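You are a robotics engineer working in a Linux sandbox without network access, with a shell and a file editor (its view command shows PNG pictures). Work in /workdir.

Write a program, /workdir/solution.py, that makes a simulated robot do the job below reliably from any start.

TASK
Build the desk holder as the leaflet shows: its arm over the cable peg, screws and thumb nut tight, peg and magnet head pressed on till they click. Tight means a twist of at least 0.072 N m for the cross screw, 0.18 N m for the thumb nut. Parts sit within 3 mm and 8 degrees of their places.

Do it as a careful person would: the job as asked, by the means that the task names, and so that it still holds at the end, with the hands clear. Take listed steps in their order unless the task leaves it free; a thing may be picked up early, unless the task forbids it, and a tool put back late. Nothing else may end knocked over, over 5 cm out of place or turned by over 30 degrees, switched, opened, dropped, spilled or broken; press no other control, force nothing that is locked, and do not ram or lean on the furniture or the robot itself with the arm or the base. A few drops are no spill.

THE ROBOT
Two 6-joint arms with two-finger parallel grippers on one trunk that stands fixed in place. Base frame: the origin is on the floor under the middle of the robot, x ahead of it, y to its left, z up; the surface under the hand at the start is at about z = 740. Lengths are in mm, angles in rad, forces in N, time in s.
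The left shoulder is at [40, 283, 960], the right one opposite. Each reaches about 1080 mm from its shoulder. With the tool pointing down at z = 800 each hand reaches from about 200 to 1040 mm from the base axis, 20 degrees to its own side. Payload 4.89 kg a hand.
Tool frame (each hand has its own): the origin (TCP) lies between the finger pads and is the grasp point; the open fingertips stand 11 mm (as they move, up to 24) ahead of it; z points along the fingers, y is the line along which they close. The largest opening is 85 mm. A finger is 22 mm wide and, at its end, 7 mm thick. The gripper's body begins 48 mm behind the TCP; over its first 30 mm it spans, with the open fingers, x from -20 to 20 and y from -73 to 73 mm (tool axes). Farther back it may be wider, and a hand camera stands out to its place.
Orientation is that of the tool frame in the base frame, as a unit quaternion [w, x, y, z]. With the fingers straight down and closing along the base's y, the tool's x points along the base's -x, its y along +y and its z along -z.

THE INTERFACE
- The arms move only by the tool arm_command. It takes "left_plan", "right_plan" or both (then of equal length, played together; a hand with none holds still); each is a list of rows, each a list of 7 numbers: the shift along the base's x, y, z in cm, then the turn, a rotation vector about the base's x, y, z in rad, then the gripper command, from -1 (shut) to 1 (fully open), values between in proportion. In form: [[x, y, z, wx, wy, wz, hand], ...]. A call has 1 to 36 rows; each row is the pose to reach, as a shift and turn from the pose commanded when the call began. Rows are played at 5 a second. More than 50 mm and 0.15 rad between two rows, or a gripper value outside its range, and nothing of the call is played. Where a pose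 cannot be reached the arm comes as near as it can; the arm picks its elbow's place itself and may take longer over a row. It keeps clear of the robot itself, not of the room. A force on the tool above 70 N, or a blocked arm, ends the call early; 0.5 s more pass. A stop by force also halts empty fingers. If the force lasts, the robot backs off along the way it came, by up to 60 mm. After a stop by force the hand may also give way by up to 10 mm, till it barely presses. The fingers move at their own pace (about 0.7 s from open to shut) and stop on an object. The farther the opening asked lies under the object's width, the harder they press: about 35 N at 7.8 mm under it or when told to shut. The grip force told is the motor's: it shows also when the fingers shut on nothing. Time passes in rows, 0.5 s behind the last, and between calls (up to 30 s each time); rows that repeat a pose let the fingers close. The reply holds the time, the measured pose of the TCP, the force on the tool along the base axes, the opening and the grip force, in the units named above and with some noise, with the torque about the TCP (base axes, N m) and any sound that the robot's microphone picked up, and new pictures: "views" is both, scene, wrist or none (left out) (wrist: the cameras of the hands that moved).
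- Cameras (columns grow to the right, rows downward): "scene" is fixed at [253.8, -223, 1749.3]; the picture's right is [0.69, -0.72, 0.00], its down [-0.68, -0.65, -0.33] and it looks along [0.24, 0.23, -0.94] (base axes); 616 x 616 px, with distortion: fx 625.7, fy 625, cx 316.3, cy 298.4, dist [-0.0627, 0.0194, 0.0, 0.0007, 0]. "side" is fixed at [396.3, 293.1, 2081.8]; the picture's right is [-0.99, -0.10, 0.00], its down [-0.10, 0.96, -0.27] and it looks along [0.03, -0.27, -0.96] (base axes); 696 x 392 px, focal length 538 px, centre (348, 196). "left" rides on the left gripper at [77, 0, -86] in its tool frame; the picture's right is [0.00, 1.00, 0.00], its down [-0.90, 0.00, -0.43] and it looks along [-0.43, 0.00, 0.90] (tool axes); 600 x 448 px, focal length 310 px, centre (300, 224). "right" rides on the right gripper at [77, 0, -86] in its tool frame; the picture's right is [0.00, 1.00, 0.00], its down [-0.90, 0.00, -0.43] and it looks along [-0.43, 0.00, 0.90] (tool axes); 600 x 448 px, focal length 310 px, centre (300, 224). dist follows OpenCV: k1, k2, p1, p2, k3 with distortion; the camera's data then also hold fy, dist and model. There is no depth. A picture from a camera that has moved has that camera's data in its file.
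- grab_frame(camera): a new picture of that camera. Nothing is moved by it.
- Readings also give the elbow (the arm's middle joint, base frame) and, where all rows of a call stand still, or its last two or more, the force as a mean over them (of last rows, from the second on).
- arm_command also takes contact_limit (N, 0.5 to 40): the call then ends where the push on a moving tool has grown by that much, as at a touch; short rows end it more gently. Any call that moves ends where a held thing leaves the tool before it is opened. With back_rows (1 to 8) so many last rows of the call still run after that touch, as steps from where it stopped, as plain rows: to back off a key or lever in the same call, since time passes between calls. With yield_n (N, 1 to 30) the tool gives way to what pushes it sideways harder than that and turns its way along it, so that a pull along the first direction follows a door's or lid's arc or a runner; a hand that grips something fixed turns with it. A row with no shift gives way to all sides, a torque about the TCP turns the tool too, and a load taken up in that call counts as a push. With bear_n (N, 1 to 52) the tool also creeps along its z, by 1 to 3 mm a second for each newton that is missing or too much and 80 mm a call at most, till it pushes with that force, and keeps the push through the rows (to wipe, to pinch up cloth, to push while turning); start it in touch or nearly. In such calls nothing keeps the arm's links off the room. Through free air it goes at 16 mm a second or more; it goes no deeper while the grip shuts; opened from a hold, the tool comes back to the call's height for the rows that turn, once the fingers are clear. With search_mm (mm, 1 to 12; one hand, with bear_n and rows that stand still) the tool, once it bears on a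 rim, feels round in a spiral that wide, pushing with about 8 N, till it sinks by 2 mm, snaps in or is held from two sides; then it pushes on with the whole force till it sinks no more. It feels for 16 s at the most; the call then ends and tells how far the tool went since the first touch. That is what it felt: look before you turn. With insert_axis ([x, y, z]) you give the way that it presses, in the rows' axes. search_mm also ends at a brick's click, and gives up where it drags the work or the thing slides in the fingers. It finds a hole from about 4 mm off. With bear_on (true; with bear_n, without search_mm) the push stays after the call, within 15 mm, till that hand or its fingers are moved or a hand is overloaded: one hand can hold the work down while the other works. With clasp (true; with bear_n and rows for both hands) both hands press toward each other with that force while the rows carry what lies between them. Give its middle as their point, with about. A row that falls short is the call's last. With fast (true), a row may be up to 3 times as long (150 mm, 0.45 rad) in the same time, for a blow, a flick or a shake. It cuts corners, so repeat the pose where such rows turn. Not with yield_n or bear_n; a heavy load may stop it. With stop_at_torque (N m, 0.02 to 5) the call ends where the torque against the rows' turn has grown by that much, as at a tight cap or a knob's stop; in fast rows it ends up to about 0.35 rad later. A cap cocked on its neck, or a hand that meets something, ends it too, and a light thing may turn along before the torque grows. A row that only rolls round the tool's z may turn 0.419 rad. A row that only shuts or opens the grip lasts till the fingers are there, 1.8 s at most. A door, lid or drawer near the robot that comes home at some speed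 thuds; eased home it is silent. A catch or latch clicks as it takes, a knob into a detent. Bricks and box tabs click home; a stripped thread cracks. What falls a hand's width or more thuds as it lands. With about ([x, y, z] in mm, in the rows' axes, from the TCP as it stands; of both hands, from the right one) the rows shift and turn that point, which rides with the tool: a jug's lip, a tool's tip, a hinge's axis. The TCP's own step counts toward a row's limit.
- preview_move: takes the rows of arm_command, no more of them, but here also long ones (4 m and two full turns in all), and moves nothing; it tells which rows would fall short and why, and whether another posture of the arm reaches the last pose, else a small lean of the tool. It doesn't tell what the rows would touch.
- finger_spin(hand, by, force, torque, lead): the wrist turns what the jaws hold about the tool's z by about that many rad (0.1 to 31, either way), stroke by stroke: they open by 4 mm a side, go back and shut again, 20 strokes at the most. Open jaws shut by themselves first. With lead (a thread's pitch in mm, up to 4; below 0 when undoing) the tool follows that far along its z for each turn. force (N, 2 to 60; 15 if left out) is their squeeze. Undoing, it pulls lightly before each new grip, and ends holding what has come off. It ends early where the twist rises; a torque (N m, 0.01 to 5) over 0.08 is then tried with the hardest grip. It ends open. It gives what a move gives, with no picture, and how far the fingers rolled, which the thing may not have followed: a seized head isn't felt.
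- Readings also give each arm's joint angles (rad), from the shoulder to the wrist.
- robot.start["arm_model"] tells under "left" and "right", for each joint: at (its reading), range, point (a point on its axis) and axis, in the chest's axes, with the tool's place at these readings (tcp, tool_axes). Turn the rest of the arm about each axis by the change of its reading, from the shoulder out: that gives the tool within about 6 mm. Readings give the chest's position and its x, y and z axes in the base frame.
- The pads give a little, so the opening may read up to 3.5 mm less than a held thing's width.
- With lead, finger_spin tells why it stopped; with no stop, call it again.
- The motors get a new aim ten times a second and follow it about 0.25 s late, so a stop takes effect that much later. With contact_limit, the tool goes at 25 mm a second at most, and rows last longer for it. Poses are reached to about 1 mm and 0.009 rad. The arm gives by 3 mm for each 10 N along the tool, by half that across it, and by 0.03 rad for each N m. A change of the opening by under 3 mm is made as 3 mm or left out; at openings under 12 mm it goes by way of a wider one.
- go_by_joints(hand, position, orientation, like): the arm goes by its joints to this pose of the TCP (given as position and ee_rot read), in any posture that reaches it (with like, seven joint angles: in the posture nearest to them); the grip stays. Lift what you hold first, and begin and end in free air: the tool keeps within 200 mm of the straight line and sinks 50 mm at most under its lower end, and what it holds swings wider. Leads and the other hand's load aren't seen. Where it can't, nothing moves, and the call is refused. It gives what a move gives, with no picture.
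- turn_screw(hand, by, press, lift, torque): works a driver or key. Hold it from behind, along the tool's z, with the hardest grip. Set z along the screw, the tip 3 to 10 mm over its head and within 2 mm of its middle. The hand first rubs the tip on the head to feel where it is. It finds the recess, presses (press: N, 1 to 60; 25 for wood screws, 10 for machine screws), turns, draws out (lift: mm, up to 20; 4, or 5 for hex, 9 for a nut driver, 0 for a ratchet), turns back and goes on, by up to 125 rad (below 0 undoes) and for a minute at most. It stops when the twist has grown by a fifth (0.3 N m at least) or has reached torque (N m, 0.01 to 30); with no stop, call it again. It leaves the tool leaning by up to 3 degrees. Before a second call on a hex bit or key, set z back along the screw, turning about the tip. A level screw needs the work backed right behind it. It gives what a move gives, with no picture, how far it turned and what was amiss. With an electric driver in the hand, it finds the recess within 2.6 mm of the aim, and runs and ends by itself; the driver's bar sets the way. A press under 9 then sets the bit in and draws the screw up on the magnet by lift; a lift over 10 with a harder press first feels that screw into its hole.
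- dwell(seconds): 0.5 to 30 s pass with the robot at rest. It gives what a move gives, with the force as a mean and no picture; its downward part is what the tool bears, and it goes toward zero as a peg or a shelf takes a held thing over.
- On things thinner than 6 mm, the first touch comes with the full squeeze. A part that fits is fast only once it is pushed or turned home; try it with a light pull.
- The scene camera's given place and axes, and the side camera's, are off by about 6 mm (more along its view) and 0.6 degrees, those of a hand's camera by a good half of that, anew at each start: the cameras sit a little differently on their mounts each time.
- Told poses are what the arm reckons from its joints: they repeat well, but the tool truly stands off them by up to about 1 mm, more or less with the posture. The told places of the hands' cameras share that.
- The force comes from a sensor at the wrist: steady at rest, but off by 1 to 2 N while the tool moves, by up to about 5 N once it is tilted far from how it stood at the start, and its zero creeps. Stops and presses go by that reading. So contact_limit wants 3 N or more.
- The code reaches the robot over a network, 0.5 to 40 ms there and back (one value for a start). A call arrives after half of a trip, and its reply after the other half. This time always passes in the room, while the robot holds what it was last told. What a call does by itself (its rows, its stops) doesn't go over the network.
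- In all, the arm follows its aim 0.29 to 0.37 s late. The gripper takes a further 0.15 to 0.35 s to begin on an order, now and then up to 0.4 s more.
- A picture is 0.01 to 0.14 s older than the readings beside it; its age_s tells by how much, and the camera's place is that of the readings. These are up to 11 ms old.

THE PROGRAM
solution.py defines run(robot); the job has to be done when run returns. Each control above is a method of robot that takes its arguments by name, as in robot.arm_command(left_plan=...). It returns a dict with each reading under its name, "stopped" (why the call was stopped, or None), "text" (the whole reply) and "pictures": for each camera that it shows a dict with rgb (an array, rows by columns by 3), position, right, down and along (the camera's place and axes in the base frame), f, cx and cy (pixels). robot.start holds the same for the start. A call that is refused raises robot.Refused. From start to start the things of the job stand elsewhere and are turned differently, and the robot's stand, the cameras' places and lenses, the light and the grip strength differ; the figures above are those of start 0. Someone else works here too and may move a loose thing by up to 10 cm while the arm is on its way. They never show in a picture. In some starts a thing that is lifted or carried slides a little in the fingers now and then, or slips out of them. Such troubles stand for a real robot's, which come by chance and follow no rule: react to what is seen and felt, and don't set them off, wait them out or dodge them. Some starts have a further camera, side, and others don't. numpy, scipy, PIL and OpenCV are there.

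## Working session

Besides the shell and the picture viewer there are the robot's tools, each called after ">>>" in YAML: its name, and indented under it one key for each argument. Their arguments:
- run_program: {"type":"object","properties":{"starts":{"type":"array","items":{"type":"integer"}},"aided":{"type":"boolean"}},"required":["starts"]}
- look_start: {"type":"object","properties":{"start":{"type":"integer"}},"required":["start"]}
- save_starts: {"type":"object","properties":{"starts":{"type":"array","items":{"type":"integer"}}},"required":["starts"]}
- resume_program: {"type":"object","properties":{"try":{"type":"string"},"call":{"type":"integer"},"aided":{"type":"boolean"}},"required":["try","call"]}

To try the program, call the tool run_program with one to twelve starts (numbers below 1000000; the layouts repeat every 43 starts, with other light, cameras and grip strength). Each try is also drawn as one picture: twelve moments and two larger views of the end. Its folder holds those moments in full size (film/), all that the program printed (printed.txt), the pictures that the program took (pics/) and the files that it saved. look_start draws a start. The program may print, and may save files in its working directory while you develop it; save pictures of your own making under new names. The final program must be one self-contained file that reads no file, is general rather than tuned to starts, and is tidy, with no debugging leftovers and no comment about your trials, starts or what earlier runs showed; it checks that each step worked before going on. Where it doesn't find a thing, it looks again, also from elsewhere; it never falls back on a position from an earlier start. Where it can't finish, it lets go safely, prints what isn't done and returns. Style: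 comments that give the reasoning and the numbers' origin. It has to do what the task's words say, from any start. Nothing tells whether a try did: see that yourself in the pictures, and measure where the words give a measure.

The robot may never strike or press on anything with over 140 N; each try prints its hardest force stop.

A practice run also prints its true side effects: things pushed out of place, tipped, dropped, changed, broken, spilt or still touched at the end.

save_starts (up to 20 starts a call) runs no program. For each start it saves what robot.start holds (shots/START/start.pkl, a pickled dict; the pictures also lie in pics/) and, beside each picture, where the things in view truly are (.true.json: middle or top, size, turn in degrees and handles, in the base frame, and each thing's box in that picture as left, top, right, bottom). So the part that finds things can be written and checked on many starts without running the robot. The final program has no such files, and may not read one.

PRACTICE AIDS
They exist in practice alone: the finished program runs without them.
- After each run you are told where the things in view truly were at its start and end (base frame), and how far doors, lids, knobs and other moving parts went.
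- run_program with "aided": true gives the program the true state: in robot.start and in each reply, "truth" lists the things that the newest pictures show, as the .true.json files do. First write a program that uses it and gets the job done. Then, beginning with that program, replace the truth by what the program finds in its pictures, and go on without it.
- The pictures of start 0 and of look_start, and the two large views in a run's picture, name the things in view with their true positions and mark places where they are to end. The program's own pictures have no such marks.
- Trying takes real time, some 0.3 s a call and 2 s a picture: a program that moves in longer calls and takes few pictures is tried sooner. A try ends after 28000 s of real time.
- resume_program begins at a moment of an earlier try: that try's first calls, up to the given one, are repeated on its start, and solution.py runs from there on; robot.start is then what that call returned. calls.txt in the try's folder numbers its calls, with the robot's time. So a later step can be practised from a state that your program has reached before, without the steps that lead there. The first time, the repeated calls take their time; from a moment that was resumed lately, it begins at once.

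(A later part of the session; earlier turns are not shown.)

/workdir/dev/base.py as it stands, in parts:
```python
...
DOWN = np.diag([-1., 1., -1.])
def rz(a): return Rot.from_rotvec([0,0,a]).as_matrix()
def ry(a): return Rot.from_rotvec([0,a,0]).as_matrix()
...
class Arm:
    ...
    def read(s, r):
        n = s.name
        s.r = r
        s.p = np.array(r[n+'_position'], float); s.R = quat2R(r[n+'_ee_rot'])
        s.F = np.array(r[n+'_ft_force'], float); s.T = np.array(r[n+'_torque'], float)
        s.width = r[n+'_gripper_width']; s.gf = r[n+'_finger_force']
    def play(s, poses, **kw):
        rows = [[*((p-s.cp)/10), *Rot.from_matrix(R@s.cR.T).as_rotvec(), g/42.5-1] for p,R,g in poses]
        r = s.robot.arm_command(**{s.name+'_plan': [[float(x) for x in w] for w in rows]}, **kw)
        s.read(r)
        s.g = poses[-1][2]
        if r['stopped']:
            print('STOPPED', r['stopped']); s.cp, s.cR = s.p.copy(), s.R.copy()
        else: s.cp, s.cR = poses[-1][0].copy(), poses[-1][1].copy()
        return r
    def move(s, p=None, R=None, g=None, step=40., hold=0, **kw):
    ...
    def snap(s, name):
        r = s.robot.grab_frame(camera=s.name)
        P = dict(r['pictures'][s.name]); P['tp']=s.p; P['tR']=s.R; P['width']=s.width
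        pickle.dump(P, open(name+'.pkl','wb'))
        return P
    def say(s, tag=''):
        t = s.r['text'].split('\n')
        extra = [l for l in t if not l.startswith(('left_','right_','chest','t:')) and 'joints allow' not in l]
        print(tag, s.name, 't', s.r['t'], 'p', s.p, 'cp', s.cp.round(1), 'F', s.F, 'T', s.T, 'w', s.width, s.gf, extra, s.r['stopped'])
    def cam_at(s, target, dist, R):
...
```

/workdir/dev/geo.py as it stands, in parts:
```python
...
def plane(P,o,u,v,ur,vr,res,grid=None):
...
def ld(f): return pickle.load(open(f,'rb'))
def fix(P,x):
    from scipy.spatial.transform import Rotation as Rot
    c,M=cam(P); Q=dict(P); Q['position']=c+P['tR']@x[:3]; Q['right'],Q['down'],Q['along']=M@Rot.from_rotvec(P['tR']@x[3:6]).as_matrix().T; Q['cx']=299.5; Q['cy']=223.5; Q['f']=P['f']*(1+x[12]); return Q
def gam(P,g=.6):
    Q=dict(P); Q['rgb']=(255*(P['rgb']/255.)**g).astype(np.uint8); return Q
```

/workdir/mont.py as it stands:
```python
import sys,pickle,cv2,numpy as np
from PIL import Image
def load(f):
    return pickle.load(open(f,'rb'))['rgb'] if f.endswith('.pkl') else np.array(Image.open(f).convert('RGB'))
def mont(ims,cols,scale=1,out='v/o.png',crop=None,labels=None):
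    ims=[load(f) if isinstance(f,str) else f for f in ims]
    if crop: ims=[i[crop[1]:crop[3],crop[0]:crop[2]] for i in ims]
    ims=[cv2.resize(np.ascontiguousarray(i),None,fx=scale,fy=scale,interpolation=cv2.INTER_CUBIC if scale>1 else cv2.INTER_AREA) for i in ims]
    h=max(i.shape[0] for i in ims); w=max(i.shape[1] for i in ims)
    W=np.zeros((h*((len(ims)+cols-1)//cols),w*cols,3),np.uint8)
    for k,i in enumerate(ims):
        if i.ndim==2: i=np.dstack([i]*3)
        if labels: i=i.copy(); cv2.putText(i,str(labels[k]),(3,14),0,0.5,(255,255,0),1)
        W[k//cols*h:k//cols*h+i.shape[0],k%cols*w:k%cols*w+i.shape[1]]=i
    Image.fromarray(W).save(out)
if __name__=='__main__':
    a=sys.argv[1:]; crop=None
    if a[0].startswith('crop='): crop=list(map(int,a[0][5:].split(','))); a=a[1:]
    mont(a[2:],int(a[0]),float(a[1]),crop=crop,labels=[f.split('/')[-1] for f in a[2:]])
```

View /workdir/v/o.png

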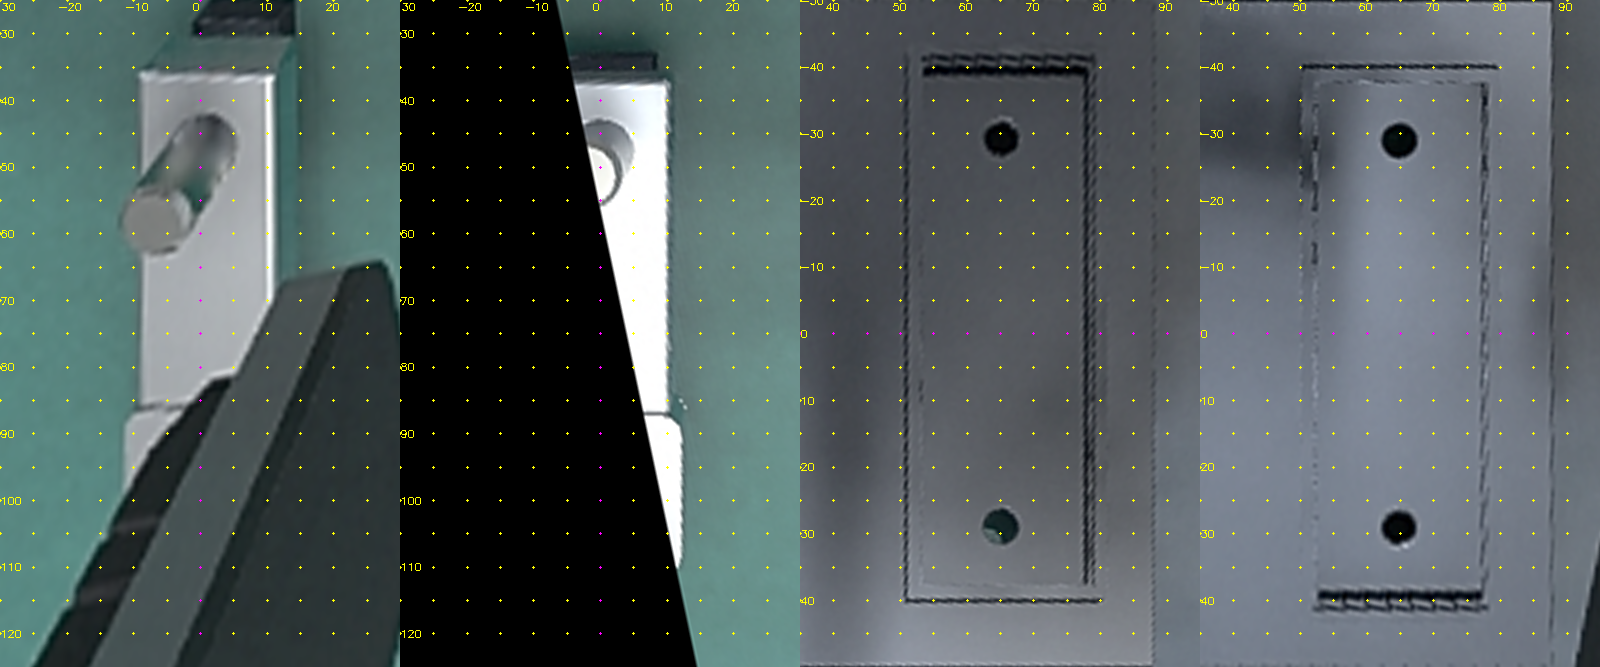

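```bash
cd /workdir
cat >> dev/base.py <<'E'
    def exact(s, p, R=None, **kw):
        R = s.cR if R is None else R
        s.move(p, R, hold=1, **kw)
        s.cp = s.p.copy(); s.cR = s.R.copy()
        s.move(p, R)
    def still(s, n=3, **kw):
        r = s.play([(s.cp, s.cR, s.g)]*n, **kw)
        if 'bear_n' in kw: s.cp = s.p.copy(); s.cR=s.R.copy()
        return r
np.set_printoptions(suppress=True, precision=2, linewidth=200)
def tip(w): return np.sqrt(57.15**2-(w/2-5.2)**2)-32.3
def Y(yaw,tilt=0): return rz(np.radians(yaw))@ry(-np.radians(tilt))@DOWN
Z=np.array([0,0,1.])
E
sed -i "s/print('STOPPED', r\['stopped'\]); //; s/, extra, s.r\['stopped'\])/, extra)/" dev/base.py
cat > dev/e3.py <<'E'
O=np.array([485,70,752.])
park={'left':[450,520,1100],'right':[450,-520,1100]}
def pick(A,name,pt,ahead,R,w,extra=14):
    p=np.array(pt,float)-R[:,2]*ahead
    A.move([p[0],p[1],1080],R,g=min(85,w+extra)); A.exact(p+Z*25,R); A.move(p,step=10); A.say('at '+name); A.snap(name+'_pre')
    A.move(g=0,hold=3); A.say('grip'); 
    A.move(p+Z*30,step=8); A.say('lift'); A.snap(name+'_held'); A.move([p[0],p[1],1080])
def run(robot):
    L, Rr = Arm(robot,'left'), Arm(robot,'right')
    L.move(park['left'])
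    A=Rr
    pick(A,'peg',[449,-18,752],33,Y(45),20)
    p=O+[12,0,9+33]
    A.move([p[0],p[1],1080],Y(0)); A.exact(p+Z*4); A.snap('peg_over'); A.move(p-Z*9,step=1,contact_limit=4); A.say('touch')
    A.still(8,bear_n=25,search_mm=3); A.say('search'); print(A.r['text'],list(A.r))
    A.still(8,bear_n=50); A.say('press')
    A.move(g=34,hold=2); A.say('open'); A.move(A.cp+Z*40); A.snap('peg_done'); A.move(A.cp+Z*200); A.move(park['right'])
    A=L
    pick(A,'column',[605,246,752],100,Y(45),18)
    p=O+[65,0,9+100]
    A.move([p[0],p[1],1080],Y(0)); A.exact(p+Z*8); A.snap('col_over'); A.move(p-Z*3,step=1,contact_limit=4); A.say('touch')
    A.move(g=34,hold=2); A.say('open'); A.move(A.cp+Z*70); A.snap('col_done'); A.move(A.cp+Z*150)
    for i,(ys,yh,yaw) in enumerate([(120,-29,90),(170,29,-90)]):
        pick(A,f'screw{i}',O+[-20,ys,24],20.5,Y(0,12),9)
        R=Y(yaw,12); p=O+[65,yh,9+12]-R[:,2]*20.5
        A.move([p[0],p[1],1080],R); A.exact(p+Z*9); A.say('over'); A.snap(f'screw{i}_over'); A.move(p-Z*3,step=1,contact_limit=3); A.say('touch'); A.snap(f'screw{i}_in')
        A.move(g=20,hold=2); A.say('open'); A.move(A.cp+Z*15); A.snap(f'screw{i}_done'); A.move(A.cp+Z*280)
    pick(A,'driver',[503,324.5,752],176,Y(0),31)
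    A.snap('driver_up')
    p=O+[65,29,9+14+176]
    A.move([p[0],p[1],1080]); A.exact(p+Z*6); A.snap('driver_over')
    r=robot.turn_screw(hand='left',by=60,press=10,lift=4,torque=0.15); A.read(r); A.say('screw'); A.snap('driver_after')
E
cat dev/base.py dev/e3.py > solution.py
```

```text
(no output)
```

>>> run_program:
  starts: [11]
  aided: true

```text
start 11: the program ran to its end; ended at 195 s after 94 calls; force stops 0; side effects: desk driver is still touched; picture: runs/005_start11/film.png
truly, at the start (base frame, mm): flanged column middle [605.0, 246.0, 815.0], turned -45.0 degrees; foot cover middle [326.0, 305.0, 759.0], turned -91.0 degrees; holder arm middle [560.0, -60.0, 773.0], turned -90.0 degrees; nylon washer middle [445.0, -60.0, 762.0], turned -90.0 degrees; cross screw middle [465.0, 190.0, 771.0], turned -90.0 degrees; thumb nut middle [620.0, 95.0, 759.0], turned -21.0 degrees; magnet head middle [376.0, -222.0, 761.0], turned 28.0 degrees; cable peg middle [449.0, -18.0, 764.0], turned -156.0 degrees; red-sealed box middle [656.0, 533.0, 807.0], turned -90.0 degrees; green-sealed box middle [598.0, 535.0, 807.0], turned -90.0 degrees; blue-sealed box middle [714.0, 535.0, 807.0], turned -90.0 degrees; cross screwdriver middle [503.0, 328.0, 854.0], turned 81.0 degrees; orange-sealed box middle [772.0, 533.0, 807.0], turned -90.0 degrees; ribbed foam stand middle [685.0, 535.0, 757.0], turned -90.0 degrees; desk holder leaflet middle [793.0, 179.0, 873.0], turned -94.0 degrees; weighted base middle [525.0, 70.0, 758.0], turned -90.0 degrees
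truly, at the end (base frame, mm): flanged column middle [550.0, 70.0, 824.0], turned -90.0 degrees; foot cover middle [326.0, 305.0, 759.0], turned -91.0 degrees; holder arm middle [560.0, -60.0, 773.0], turned -90.0 degrees; nylon washer middle [445.0, -60.0, 762.0], turned -90.0 degrees; cross screw middle [550.0, 99.0, 766.0], turned 38.0 degrees; cross screw middle [550.0, 41.0, 767.0], turned -1.0 degrees; thumb nut middle [620.0, 95.0, 759.0], turned -21.0 degrees; magnet head middle [376.0, -222.0, 761.0], turned 28.0 degrees; cable peg middle [497.0, 70.0, 766.0], turned 161.0 degrees; cross screwdriver middle [553.0, 97.0, 878.0], turned -62.0 degrees; weighted base middle [525.0, 70.0, 758.0], turned -90.0 degrees; desk holder pallet middle [485.0, 70.0, 781.0], turned -90.0 degrees; desk holder leaflet middle [793.0, 179.0, 873.0], turned -94.0 degrees; rework pallet middle [700.0, 80.0, 555.0], turned -90.0 degrees
(left hand): the force on the tool changed by as much as was asked; the commanded pose now lies on the row's line, as far along as the tool got"]
open left t 63.8 p [549.9  70.  863.1] cp [549.8  70.  863. ] F [ 0.1 -0.1  0.1] T [ 0.   -0.01  0.  ] w 33.7 0.0 []
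at screw0 left t 72.5 p [460.9 190.5 796.3] cp [460.7 190.  796.1] F [0.  0.2 0.1] T [-0.04 -0.01 -0.01] w 22.8 0.1 []
grip left t 74.6 p [460.7 190.2 796.4] cp [460.7 190.  796.1] F [-0.1 -1.3  0.2] T [-0.08 -0.01 -0.02] w 9.2 34.7 []
lift left t 76.1 p [460.5 190.3 826.3] cp [460.7 190.  826.1] F [ 0.  -0.4 -0.4] T [ 0.05 -0.02 -0.02] w 9.2 34.8 []
over left t 84.6 p [550.2  36.8 802.1] cp [550.   36.7 802.1] F [-0.7 -0.5  1. ] T [ 0.04 -0.11 -0.02] w 9.2 34.6 []
touch left t 87.2 p [550.5  36.7 794.9] cp [550.5  36.7 794.9] F [-0.1 -1.   1.6] T [ 0.12 -0.05 -0.01] w 9.2 34.9 ["stopped in row 10 (left hand): the force on the tool changed by as much as was asked; the commanded pose now lies on the row's line, as far along as the tool got"]
open left t 89.0 p [550.4  36.7 795. ] cp [550.5  36.7 794.9] F [-0.1 -0.7  0.6] T [ 0.08 -0.04  0.01] w 20.1 0.1 []
at screw1 left t 99.9 p [460.9 239.8 796.6] cp [460.7 240.  796.1] F [-0.2  0.4  0.3] T [-0.05 -0.03 -0.02] w 22.8 0.1 []
grip left t 101.8 p [460.8 239.9 796.7] cp [460.7 240.  796.1] F [-0.3  0.3  0. ] T [ 0.   -0.03 -0.01] w 9.2 35.1 []
lift left t 103.3 p [460.7 239.7 825.9] cp [460.7 240.  826.1] F [-0.2  0.2 -0.4] T [-0.03 -0.04 -0.03] w 9.2 34.5 []
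over left t 111.9 p [550.2 103.1 801.6] cp [550.  103.3 802.1] F [-0.1  0.2 -0.3] T [-0.02 -0.02 -0.01] w 8.2 35.0 []
touch left t 114.6 p [550.5 103.1 794.9] cp [550.5 103.1 794.9] F [-0.2  0.9 -0.3] T [-0.13 -0.01 -0.02] w 8.2 34.6 ["stopped in row 10 (left hand): the force on the tool changed by as much as was asked; the commanded pose now lies on the row's line, as far along as the tool got"]
open left t 116.5 p [550.4 103.1 795. ] cp [550.5 103.1 794.9] F [ 0.2  0.  -1.1] T [-0.02  0.02 -0.02] w 20.1 0.1 []
at driver left t 126.8 p [503.8 324.2 928.2] cp [503.  324.5 928. ] F [-0.3  0.1  0.4] T [ 0.   -0.06  0.01] w 44.9 0.0 []
grip left t 128.8 p [503.6 324.2 928. ] cp [503.  324.5 928. ] F [-0.4  0.4  0.5] T [ 0.02 -0.03  0.01] w 29.0 35.0 []
lift left t 130.3 p [503.8 324.3 958.2] cp [503.  324.5 958. ] F [-0.3  0.1 -0.7] T [-0.01 -0.07  0.  ] w 29.0 34.7 []
screw left t 195.1 p [549.8  99.7 951.2] cp [550.  99. 957.] F [-0.4 -0.1 -0.6] T [ 0.04 -0.06 -0.01] w 29.0 34.9 ['turned: 15.08']
```

```bash
cd /workdir; R=runs/005_start11; grep -v '^left_\|^right_\|^chest' $R/printed.txt | head -20 | cut -c1-900; python3 mont.py crop=200,200,400,400 6 1.6 $R/peg_{held,over,done}.pkl $R/col_{over,done}.pkl $R/screw0_{pre,held,over,in,done}.pkl $R/screw1_{held,over,in,done}.pkl; cp v/o.png v/o2.png; python3 mont.py crop=200,100,400,300 3 3 $R/driver_{up,over,after}.pkl
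```

```text
at peg right t 8.4 p [450.  -18.4 785.9] cp [449. -18. 785.] F [-0.1  0.   0.2] T [-0.01 -0.02  0.01] w 33.7 0.0 []
grip right t 10.5 p [450.  -18.4 785.9] cp [449. -18. 785.] F [-0.2 -0.1  0.3] T [ 0.02 -0.03  0.01] w 20.1 34.6 []
lift right t 12.1 p [449.5 -18.5 815.3] cp [449. -18. 815.] F [-0.2 -0.1 -0.3] T [ 0.03 -0.02 -0.01] w 20.1 34.7 []
touch right t 21.5 p [497.3  69.8 793.9] cp [497.3  69.8 793.9] F [ 1.  -0.2  0. ] T [-0.06 -0.02  0.01] w 20.1 34.7 ["stopped in row 7 (right hand): the force on the tool changed by as much as was asked; the commanded pose now lies on the row's line, as far along as the tool got"]
search right t 31.3 p [498.6  70.6 788.1] cp [498.6  70.6 788.1] F [ 0.3 -0.2  2.3] T [ 0.02 -0.09  0.01] w 19.5 34.9 ['the right tool went since the first touch: [1.6, 0.7, -5.1]', 'heard: snap', 'stopped in row 8 (right hand): it sank and bears again, or is held from two sides; the commanded pose is now the measured one']
t: 31.3
right joints allow a turn about the tool's z of: [2.443, -3.665]
the right tool went since the first touch: [1.6, 0.7, -5.1]
heard: snap
stopped in row 8 (right hand): it sank and bears again, or is held from two sides; the commanded pose is now the measured one ['stopped', 'text', 't', 'left_position', 'left_ee_rot', 'left_ft_force', 'left_mean force', 'left_torque', 'left_gripper_width', 'left_finger_force', 'left_joint angles', 'left_elbow', 'right_position', 'right_ee_rot', 'right_ft_force', 'right_mean force', 'right_torque', 'right_gripper_width', 'right_finger_force', 'right_joint angles', 'right_elbow', "right joints allow a turn about the tool's z of", 'the right tool went since the first touch', 'chest position', 'chest axes', 'heard', 'stopped in row 8 (right hand)', 'truth', 'pictures']
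press right t 33.6 p [498.5  70.4 787. ] cp [498.5  70.4 787. ] F [-11.2 -10.4  49.2] T [-0.08  0.17  0.01] w 19.5 35.4 []
open right t 36.1 p [498.4  70.3 787. ] cp [498.5  70.4 787. ] F [-0.2 -0.2  0.2] T [ 0.04 -0.03  0.01] w 34.3 0.1 []
at column left t 49.3 p [604.7 245.5 852.1] cp [605. 246. 852.] F [0.1 0.  0.1] T [0.01 0.   0.02] w 31.7 0.2 []
grip left t 51.5 p [604.7 245.5 852. ] cp [605. 246. 852.] F [ 0.  -0.3  0.2] T [0.04 0.   0.02] w 18.2 34.8 []
lift left t 53.0 p [604.4 245.6 882. ] cp [605. 246. 882.] F [ 0.2  0.  -0.7] T [0.   0.03 0.  ] w 18.2 35.0 []
touch left t 62.1 p [549.8  70.  863. ] cp [549.8  70.  863. ] F [-0.2 -0.3  0.7] T [ 0.03 -0.07  0.11] w 18.2 35.1 ["stopped in row 9 (left hand): the force on the tool changed by as much as was asked; the commanded pose now lies on the row's line, as far along as the tool got"]
open left t 63.8 p [549.9  70.  863.1] cp [549.8  70.  863. ] F [ 0.1 -0.1  0.1] T [ 0.   -0.01  0.  ] w 33.7 0.0 []
at screw0 left t 72.5 p [460.9 190.5 796.3] cp [460.7 190.  796.1] F [0.  0.2 0.1] T [-0.04 -0.01 -0.01] w 22.8 0.1 []
grip left t 74.6 p [460.7 190.2 796.4] cp [460.7 190.  796.1] F [-0.1 -1.3  0.2] T [-0.08 -0.01 -0.02] w 9.2 34.7 []
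lift left t 76.1 p [460.5 190.3 826.3] cp [460.7 190.  826.1] F [ 0.  -0.4 -0.4] T [ 0.05 -0.02 -0.02] w 9.2 34.8 []
```

View /workdir/v/o2.png

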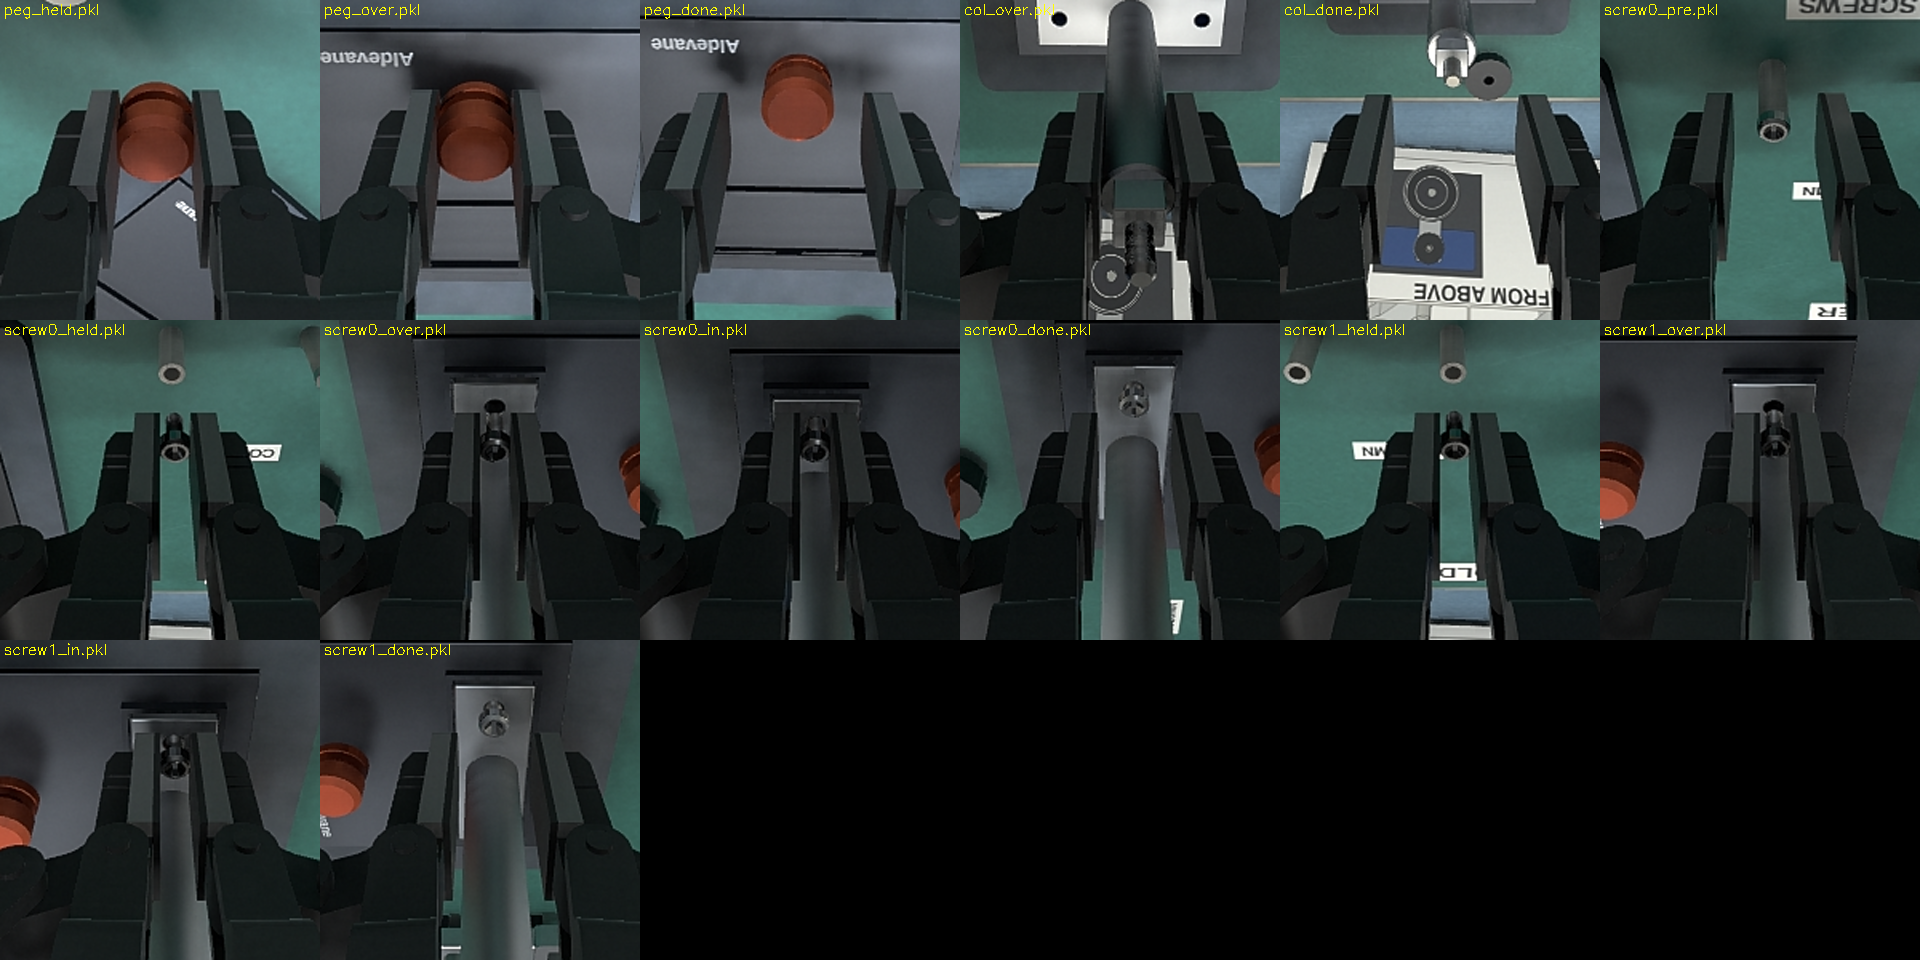

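View /workdir/v/o.png

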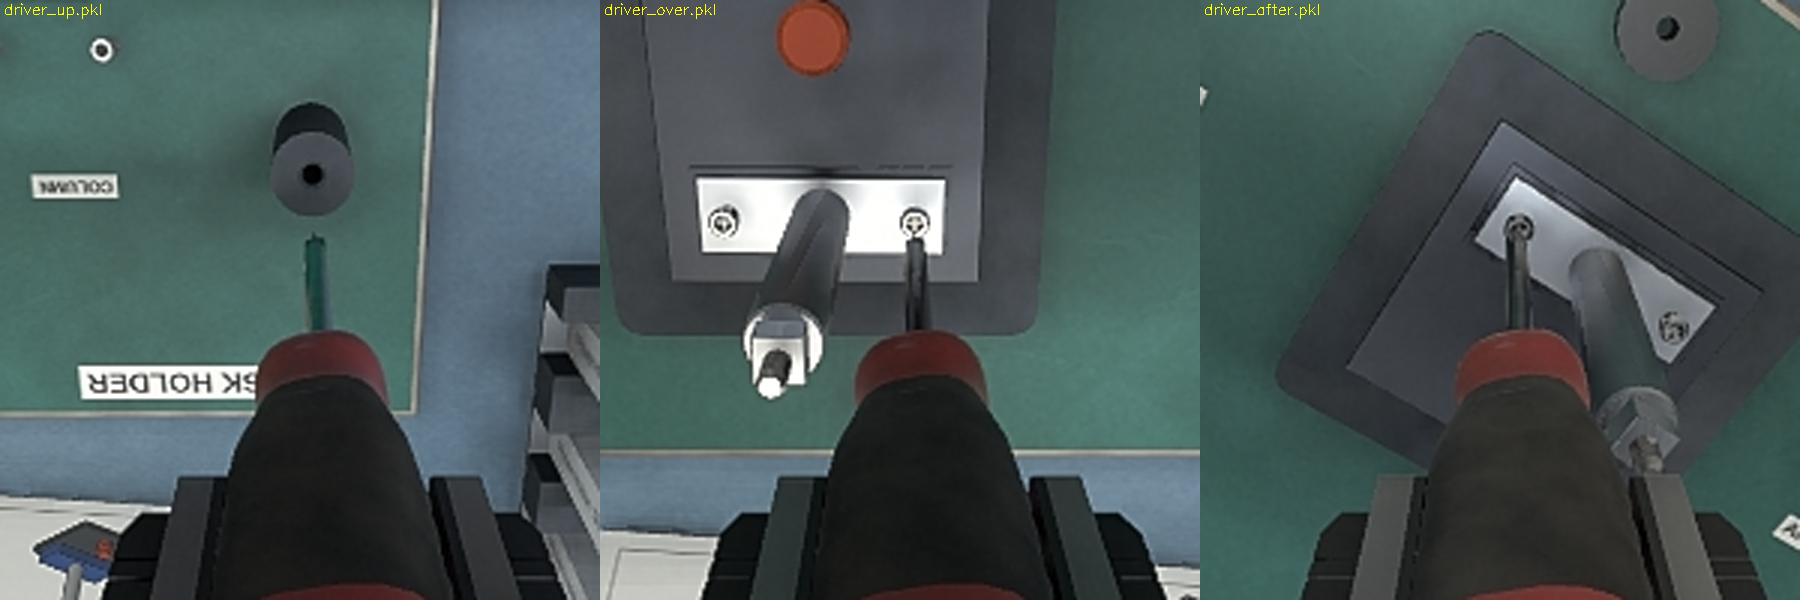

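```bash
cd /workdir; python3 - <<'E'
s=open('dev/e3.py').read()
s=s[:s.index('def run')]
s+='''
import time
def tr(robot,cam,*names):
    r=robot.grab_frame(camera=cam)
    for t in r['truth']:
        if any(n in t['name'] for n in names): print('   ',{k:v for k,v in t.items() if k!='box'})
'''
open('dev/e3h.py','w').write(s)
E
cat > dev/e4.py <<'E'
def run(robot):
    L, Rr = Arm(robot,'left'), Arm(robot,'right')
    A=L; A.g=0
    print(A.R[:,2], A.p+A.R[:,2]*176); tr(robot,'left','screw')
    for k in range(4):
        t0=time.time()
        r=robot.turn_screw(hand='left',by=60,press=10,lift=4,torque=0.15); A.read(r); A.say('screw'); print(time.time()-t0, A.R[:,2], A.p+A.R[:,2]*176,r['left_joint angles'][-1]); A.snap(f'driver_after{k}');tr(robot,'left','screw')
        if r['stopped']: break
E
cat dev/base.py dev/e3h.py dev/e4.py > solution.py
```

```text
(no output)
```

>>> resume_program:
  try: "runs/005_start11"
  call: 94
  aided: true

```text
start 11: the program ran to its end; ended at 271 s after 7 calls; force stops 0; side effects: desk driver is still touched; picture: runs/006_start11/film.png
truly, at the start (base frame, mm): flanged column middle [605.0, 246.0, 815.0], turned -45.0 degrees; foot cover middle [326.0, 305.0, 759.0], turned -91.0 degrees; holder arm middle [560.0, -60.0, 773.0], turned -90.0 degrees; nylon washer middle [445.0, -60.0, 762.0], turned -90.0 degrees; cross screw middle [465.0, 190.0, 771.0], turned -90.0 degrees; thumb nut middle [620.0, 95.0, 759.0], turned -21.0 degrees; magnet head middle [376.0, -222.0, 761.0], turned 28.0 degrees; cable peg middle [449.0, -18.0, 764.0], turned -156.0 degrees; red-sealed box middle [656.0, 533.0, 807.0], turned -90.0 degrees; green-sealed box middle [598.0, 535.0, 807.0], turned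 -90.0 degrees; blue-sealed box middle [714.0, 535.0, 807.0], turned -90.0 degrees; cross screwdriver middle [503.0, 328.0, 854.0], turned 81.0 degrees; orange-sealed box middle [772.0, 533.0, 807.0], turned -90.0 degrees; ribbed foam stand middle [685.0, 535.0, 757.0], turned -90.0 degrees; desk holder leaflet middle [793.0, 179.0, 873.0], turned -94.0 degrees; weighted base middle [525.0, 70.0, 758.0], turned -90.0 degrees
truly, at the end (base frame, mm): flanged column middle [550.0, 70.0, 824.0], turned -90.0 degrees; foot cover middle [326.0, 305.0, 759.0], turned -91.0 degrees; holder arm middle [560.0, -60.0, 773.0], turned -90.0 degrees; nylon washer middle [445.0, -60.0, 762.0], turned -90.0 degrees; cross screw middle [550.0, 99.0, 763.0], turned -63.0 degrees; cross screw middle [550.0, 41.0, 767.0], turned -1.0 degrees; thumb nut middle [620.0, 95.0, 759.0], turned -21.0 degrees; magnet head middle [376.0, -222.0, 761.0], turned 28.0 degrees; cable peg middle [497.0, 70.0, 766.0], turned 161.0 degrees; cross screwdriver middle [553.0, 101.0, 869.0], turned 23.0 degrees; weighted base middle [525.0, 70.0, 758.0], turned -90.0 degrees; desk holder pallet middle [485.0, 70.0, 781.0], turned -90.0 degrees; desk holder leaflet middle [793.0, 179.0, 873.0], turned -94.0 degrees; rework pallet middle [700.0, 80.0, 555.0], turned -90.0 degrees
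[ 0.    0.01 -1.  ] [550.52 101.11 775.01]
    {'name': 'cross screw', 'centre': [550.0, 99.0, 766.0], 'size': [9.0, 9.0, 14.0], 'yaw': 38.0, 'tilt': 0, 'foot_top_z': [759.0, 773.0]}
    {'name': 'cross screw', 'centre': [550.0, 41.0, 767.0], 'size': [9.0, 9.0, 14.0], 'yaw': -1.0, 'tilt': 0, 'foot_top_z': [760.0, 774.0]}
    {'name': 'cross screwdriver', 'centre': [553.0, 97.0, 878.0], 'size': [204.0, 34.0, 31.0], 'yaw': -62.0, 'tilt': 87, 'foot_top_z': [775.0, 980.0], 'handles': [[551.0, 100.0, 934.0]]}
screw left t 250.1 p [549.4  99.1 945.4] cp [549.8  99.8 951. ] F [-0.5 -0.4 -0.6] T [ 0.09 -0.07 -0.01] w 29.0 34.6 ['turned: 15.83']
89.1400294303894 [ 0.    0.01 -1.  ] [549.57 101.15 769.41] -1.876
    {'name': 'cross screw', 'centre': [550.0, 99.0, 764.0], 'size': [9.0, 9.0, 14.0], 'yaw': -123.0, 'tilt': 0, 'foot_top_z': [757.0, 771.0]}
    {'name': 'cross screw', 'centre': [550.0, 41.0, 767.0], 'size': [9.0, 9.0, 14.0], 'yaw': -1.0, 'tilt': 0, 'foot_top_z': [760.0, 774.0]}
    {'name': 'cross screwdriver', 'centre': [553.0, 98.0, 875.0], 'size': [204.0, 34.0, 31.0], 'yaw': -38.0, 'tilt': 87, 'foot_top_z': [772.0, 977.0], 'handles': [[550.0, 100.0, 931.0]]}
screw left t 271.1 p [550.4  98.7 940.1] cp [549.8  99.8 951. ] F [ 0.4 -0.6  1.1] T [ 0.08 -0.12  0.01] w 29.0 34.9 ['turned: 5.184', 'stopped: the twist has grown']
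33.402029514312744 [-0.01  0.01 -1.  ] [549.06 100.48 764.11] -0.852
    {'name': 'cross screw', 'centre': [550.0, 99.0, 763.0], 'size': [9.0, 9.0, 14.0], 'yaw': -63.0, 'tilt': 0, 'foot_top_z': [756.0, 770.0]}
    {'name': 'cross screw', 'centre': [550.0, 41.0, 767.0], 'size': [9.0, 9.0, 14.0], 'yaw': -1.0, 'tilt': 0, 'foot_top_z': [760.0, 774.0]}
    {'name': 'cross screwdriver', 'centre': [553.0, 101.0, 869.0], 'size': [204.0, 34.0, 31.0], 'yaw': 23.0, 'tilt': 87, 'foot_top_z': [767.0, 972.0], 'handles': [[550.0, 100.0, 926.0]]}
```

```bash
cd /workdir; tail -8 runs/006_start11/calls.txt; python3 - <<'E'
import sys; sys.path.insert(0,'dev')
from geo import *; from mont import *
X=np.load('dev/cal11.npy'); R='runs/005_start11/'
P=gam(fix(ld(R+'driver_up.pkl'),X[1]),.8)
a=plane(P,[485,70,822],[0,1,0],[1,0,0],(230,280),(-5,45),0.1,5)
P=gam(fix(ld('runs/004_start11/driver_own.pkl'),X[1]),.8)
b=plane(P,[485,70,822],[0,1,0],[1,0,0],(230,280),(-5,45),0.1,5)
P=gam(fix(ld(R+'screw1_held.pkl'),X[1]),.8)
c=plane(P,[485,70,774],[0,1,0],[1,0,0],(110,180),(-45,5),0.1,5)
mont([a,b,c],3)
E
cat > dev/e4.py <<'E'
def run(robot):
    L, Rr = Arm(robot,'left'), Arm(robot,'right')
    A=L; A.g=0
    A.say('start')
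    for k in range(3):
        r=robot.dwell(seconds=0.5); A.read(r); A.say('dwell')
    print(r['text'])
    A.still(4,bear_n=12,bear_on=True); A.say('bear')
    for k in range(16):
        R=rz(-0.05)@A.cR
        A.play([(A.cp,R,0)]*2,bear_n=12,bear_on=True); A.say(k); print(A.r['left_joint angles'][-1])
        if k%2: tr(robot,'left','cross screw')
E
cat dev/base.py dev/e3h.py dev/e4.py | sed "s/if any(n in t\['name'\] for n in names): print('   ',{k:v for k,v in t.items() if k!='box'})/if any(n in t['name'] for n in names): print('   ',t['name'],t['centre'],t['yaw'],t['tilt'],t['foot_top_z'])/" > solution.py
```

```text
94 195.2 s grab_frame
95 195.2 s grab_frame
96 250.1 s turn_screw
97 250.1 s grab_frame
98 250.1 s grab_frame
99 271.1 s turn_screw
100 271.1 s grab_frame
101 271.2 s grab_frame
```

View /workdir/v/o.png

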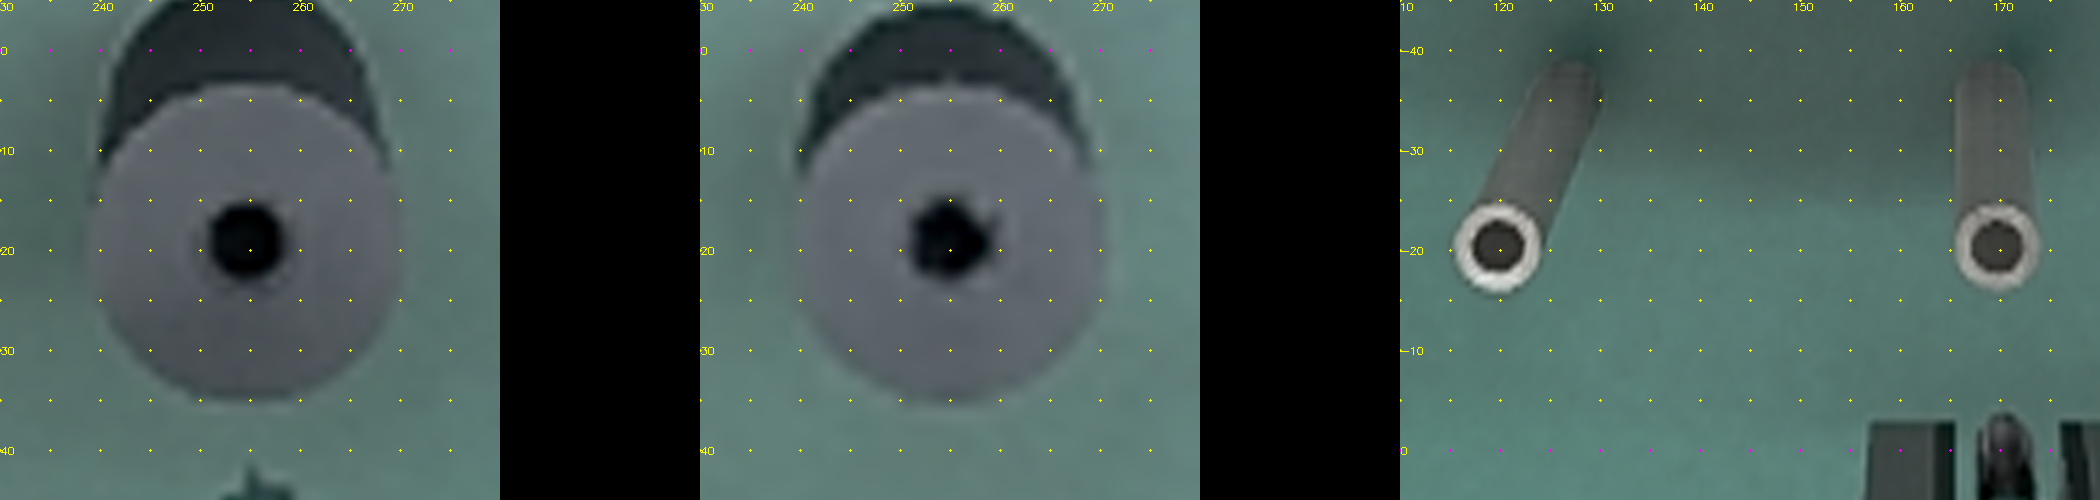

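>>> resume_program:
  try: "runs/006_start11"
  call: 101
  aided: true

```text
start 11: the program ran to its end; ended at 284 s after 28 calls; force stops 0; side effects: desk driver is still touched; picture: runs/007_start11/film.png
truly, at the start (base frame, mm): flanged column middle [605.0, 246.0, 815.0], turned -45.0 degrees; foot cover middle [326.0, 305.0, 759.0], turned -91.0 degrees; holder arm middle [560.0, -60.0, 773.0], turned -90.0 degrees; nylon washer middle [445.0, -60.0, 762.0], turned -90.0 degrees; cross screw middle [465.0, 190.0, 771.0], turned -90.0 degrees; thumb nut middle [620.0, 95.0, 759.0], turned -21.0 degrees; magnet head middle [376.0, -222.0, 761.0], turned 28.0 degrees; cable peg middle [449.0, -18.0, 764.0], turned -156.0 degrees; red-sealed box middle [656.0, 533.0, 807.0], turned -90.0 degrees; green-sealed box middle [598.0, 535.0, 807.0], turned -90.0 degrees; blue-sealed box middle [714.0, 535.0, 807.0], turned -90.0 degrees; cross screwdriver middle [503.0, 328.0, 854.0], turned 81.0 degrees; orange-sealed box middle [772.0, 533.0, 807.0], turned -90.0 degrees; ribbed foam stand middle [685.0, 535.0, 757.0], turned -90.0 degrees; desk holder leaflet middle [793.0, 179.0, 873.0], turned -94.0 degrees; weighted base middle [525.0, 70.0, 758.0], turned -90.0 degrees
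truly, at the end (base frame, mm): flanged column middle [550.0, 70.0, 824.0], turned -90.0 degrees; foot cover middle [326.0, 305.0, 759.0], turned -91.0 degrees; holder arm middle [560.0, -60.0, 773.0], turned -90.0 degrees; nylon washer middle [445.0, -60.0, 762.0], turned -90.0 degrees; cross screw middle [550.0, 99.0, 764.0], turned -4.0 degrees; cross screw middle [550.0, 41.0, 767.0], turned -1.0 degrees; thumb nut middle [620.0, 95.0, 759.0], turned -21.0 degrees; magnet head middle [376.0, -222.0, 761.0], turned 28.0 degrees; cable peg middle [497.0, 70.0, 766.0], turned 161.0 degrees; cross screwdriver middle [550.0, 94.0, 870.0], turned -110.0 degrees; weighted base middle [525.0, 70.0, 758.0], turned -90.0 degrees; desk holder pallet middle [485.0, 70.0, 781.0], turned -90.0 degrees; desk holder leaflet middle [793.0, 179.0, 873.0], turned -94.0 degrees; rework pallet middle [700.0, 80.0, 555.0], turned -90.0 degrees
  0.  ] w 29.0 35.0 []
-2.726
7 left t 275.6 p [550.1  98.7 939.3] cp [550.3  99.5 939.3] F [-0.8 -0.5 10.6] T [0.14 0.09 0.  ] w 29.0 34.5 []
-2.78
    cross screw [550.0, 99.0, 764.0] 12.0 0 [757.0, 771.0]
    cross screw [550.0, 41.0, 767.0] -1.0 0 [760.0, 774.0]
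    cross screwdriver [551.0, 95.0, 870.0] -91.0 87 [767.0, 973.0]
8 left t 276.8 p [549.6  99.  939.3] cp [550.3  99.5 939.3] F [-1.3  0.1 10.6] T [ 0.05 -0.04  0.  ] w 29.0 34.5 []
-2.829
9 left t 277.9 p [549.2  99.4 939.4] cp [550.3  99.5 939.3] F [-1.4 -0.2 11.2] T [ 0.08 -0.07  0.02] w 29.0 34.4 []
-2.876
    cross screw [550.0, 99.0, 764.0] 7.0 0 [757.0, 771.0]
    cross screw [550.0, 41.0, 767.0] -1.0 0 [760.0, 774.0]
    cross screwdriver [550.0, 95.0, 870.0] -92.0 87 [767.0, 973.0]
10 left t 279.0 p [549.4  99.3 939.4] cp [550.3  99.5 939.3] F [-1.2 -0.4 11.2] T [ 0.11 -0.04  0.  ] w 29.0 34.3 []
-2.929
11 left t 280.1 p [549.6  99.2 939.4] cp [550.3  99.5 939.3] F [-0.9 -0.3 10.9] T [0.1  0.03 0.02] w 29.0 34.9 []
-2.981
    cross screw [550.0, 99.0, 764.0] 1.0 0 [757.0, 771.0]
    cross screw [550.0, 41.0, 767.0] -1.0 0 [760.0, 774.0]
    cross screwdriver [550.0, 95.0, 870.0] -100.0 87 [767.0, 973.0]
12 left t 281.3 p [549.3  99.4 939.4] cp [550.3  99.5 939.3] F [-1.1  0.2 11.4] T [ 0.03 -0.05  0.02] w 29.0 34.9 []
-3.026
13 left t 282.2 p [549.7  98.1 939.4] cp [550.3  99.5 939.3] F [-0.7  0.2 10.3] T [ 0.16 -0.09  0.  ] w 29.0 34.8 ['left hand out of reach, approached as far as the arm can: row 1 (row 1: joint 6 at its end (1 is at the shoulder); short by 0.0 mm and 0.0 rad)']
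-3.06
    cross screw [550.0, 99.0, 764.0] -4.0 0 [757.0, 771.0]
    cross screw [550.0, 41.0, 767.0] -1.0 0 [760.0, 774.0]
    cross screwdriver [550.0, 95.0, 870.0] -106.0 87 [767.0, 973.0]
14 left t 283.2 p [549.7  97.5 939.3] cp [550.3  99.5 939.3] F [-0.5  0.9 10.4] T [ 0.27 -0.11 -0.01] w 29.0 34.3 ['left hand out of reach, approached as far as the arm can: row 1 (row 1: joint 6 at its end (1 is at the shoulder); short by 0.0 mm and 0.052 rad)']
-3.056
15 left t 284.1 p [549.7  96.5 939.4] cp [550.3  99.5 939.3] F [-0.4  1.8 11. ] T [ 0.42 -0.04  0.  ] w 29.0 34.7 ['left hand out of reach, approached as far as the arm can: row 1 (row 1: joint 6 at its end (1 is at the shoulder); short by 0.0 mm and 0.052 rad)']
-3.053
    cross screw [550.0, 99.0, 764.0] -4.0 0 [757.0, 771.0]
    cross screw [550.0, 41.0, 767.0] -1.0 0 [760.0, 774.0]
    cross screwdriver [550.0, 94.0, 870.0] -110.0 88 [767.0, 973.0]
```

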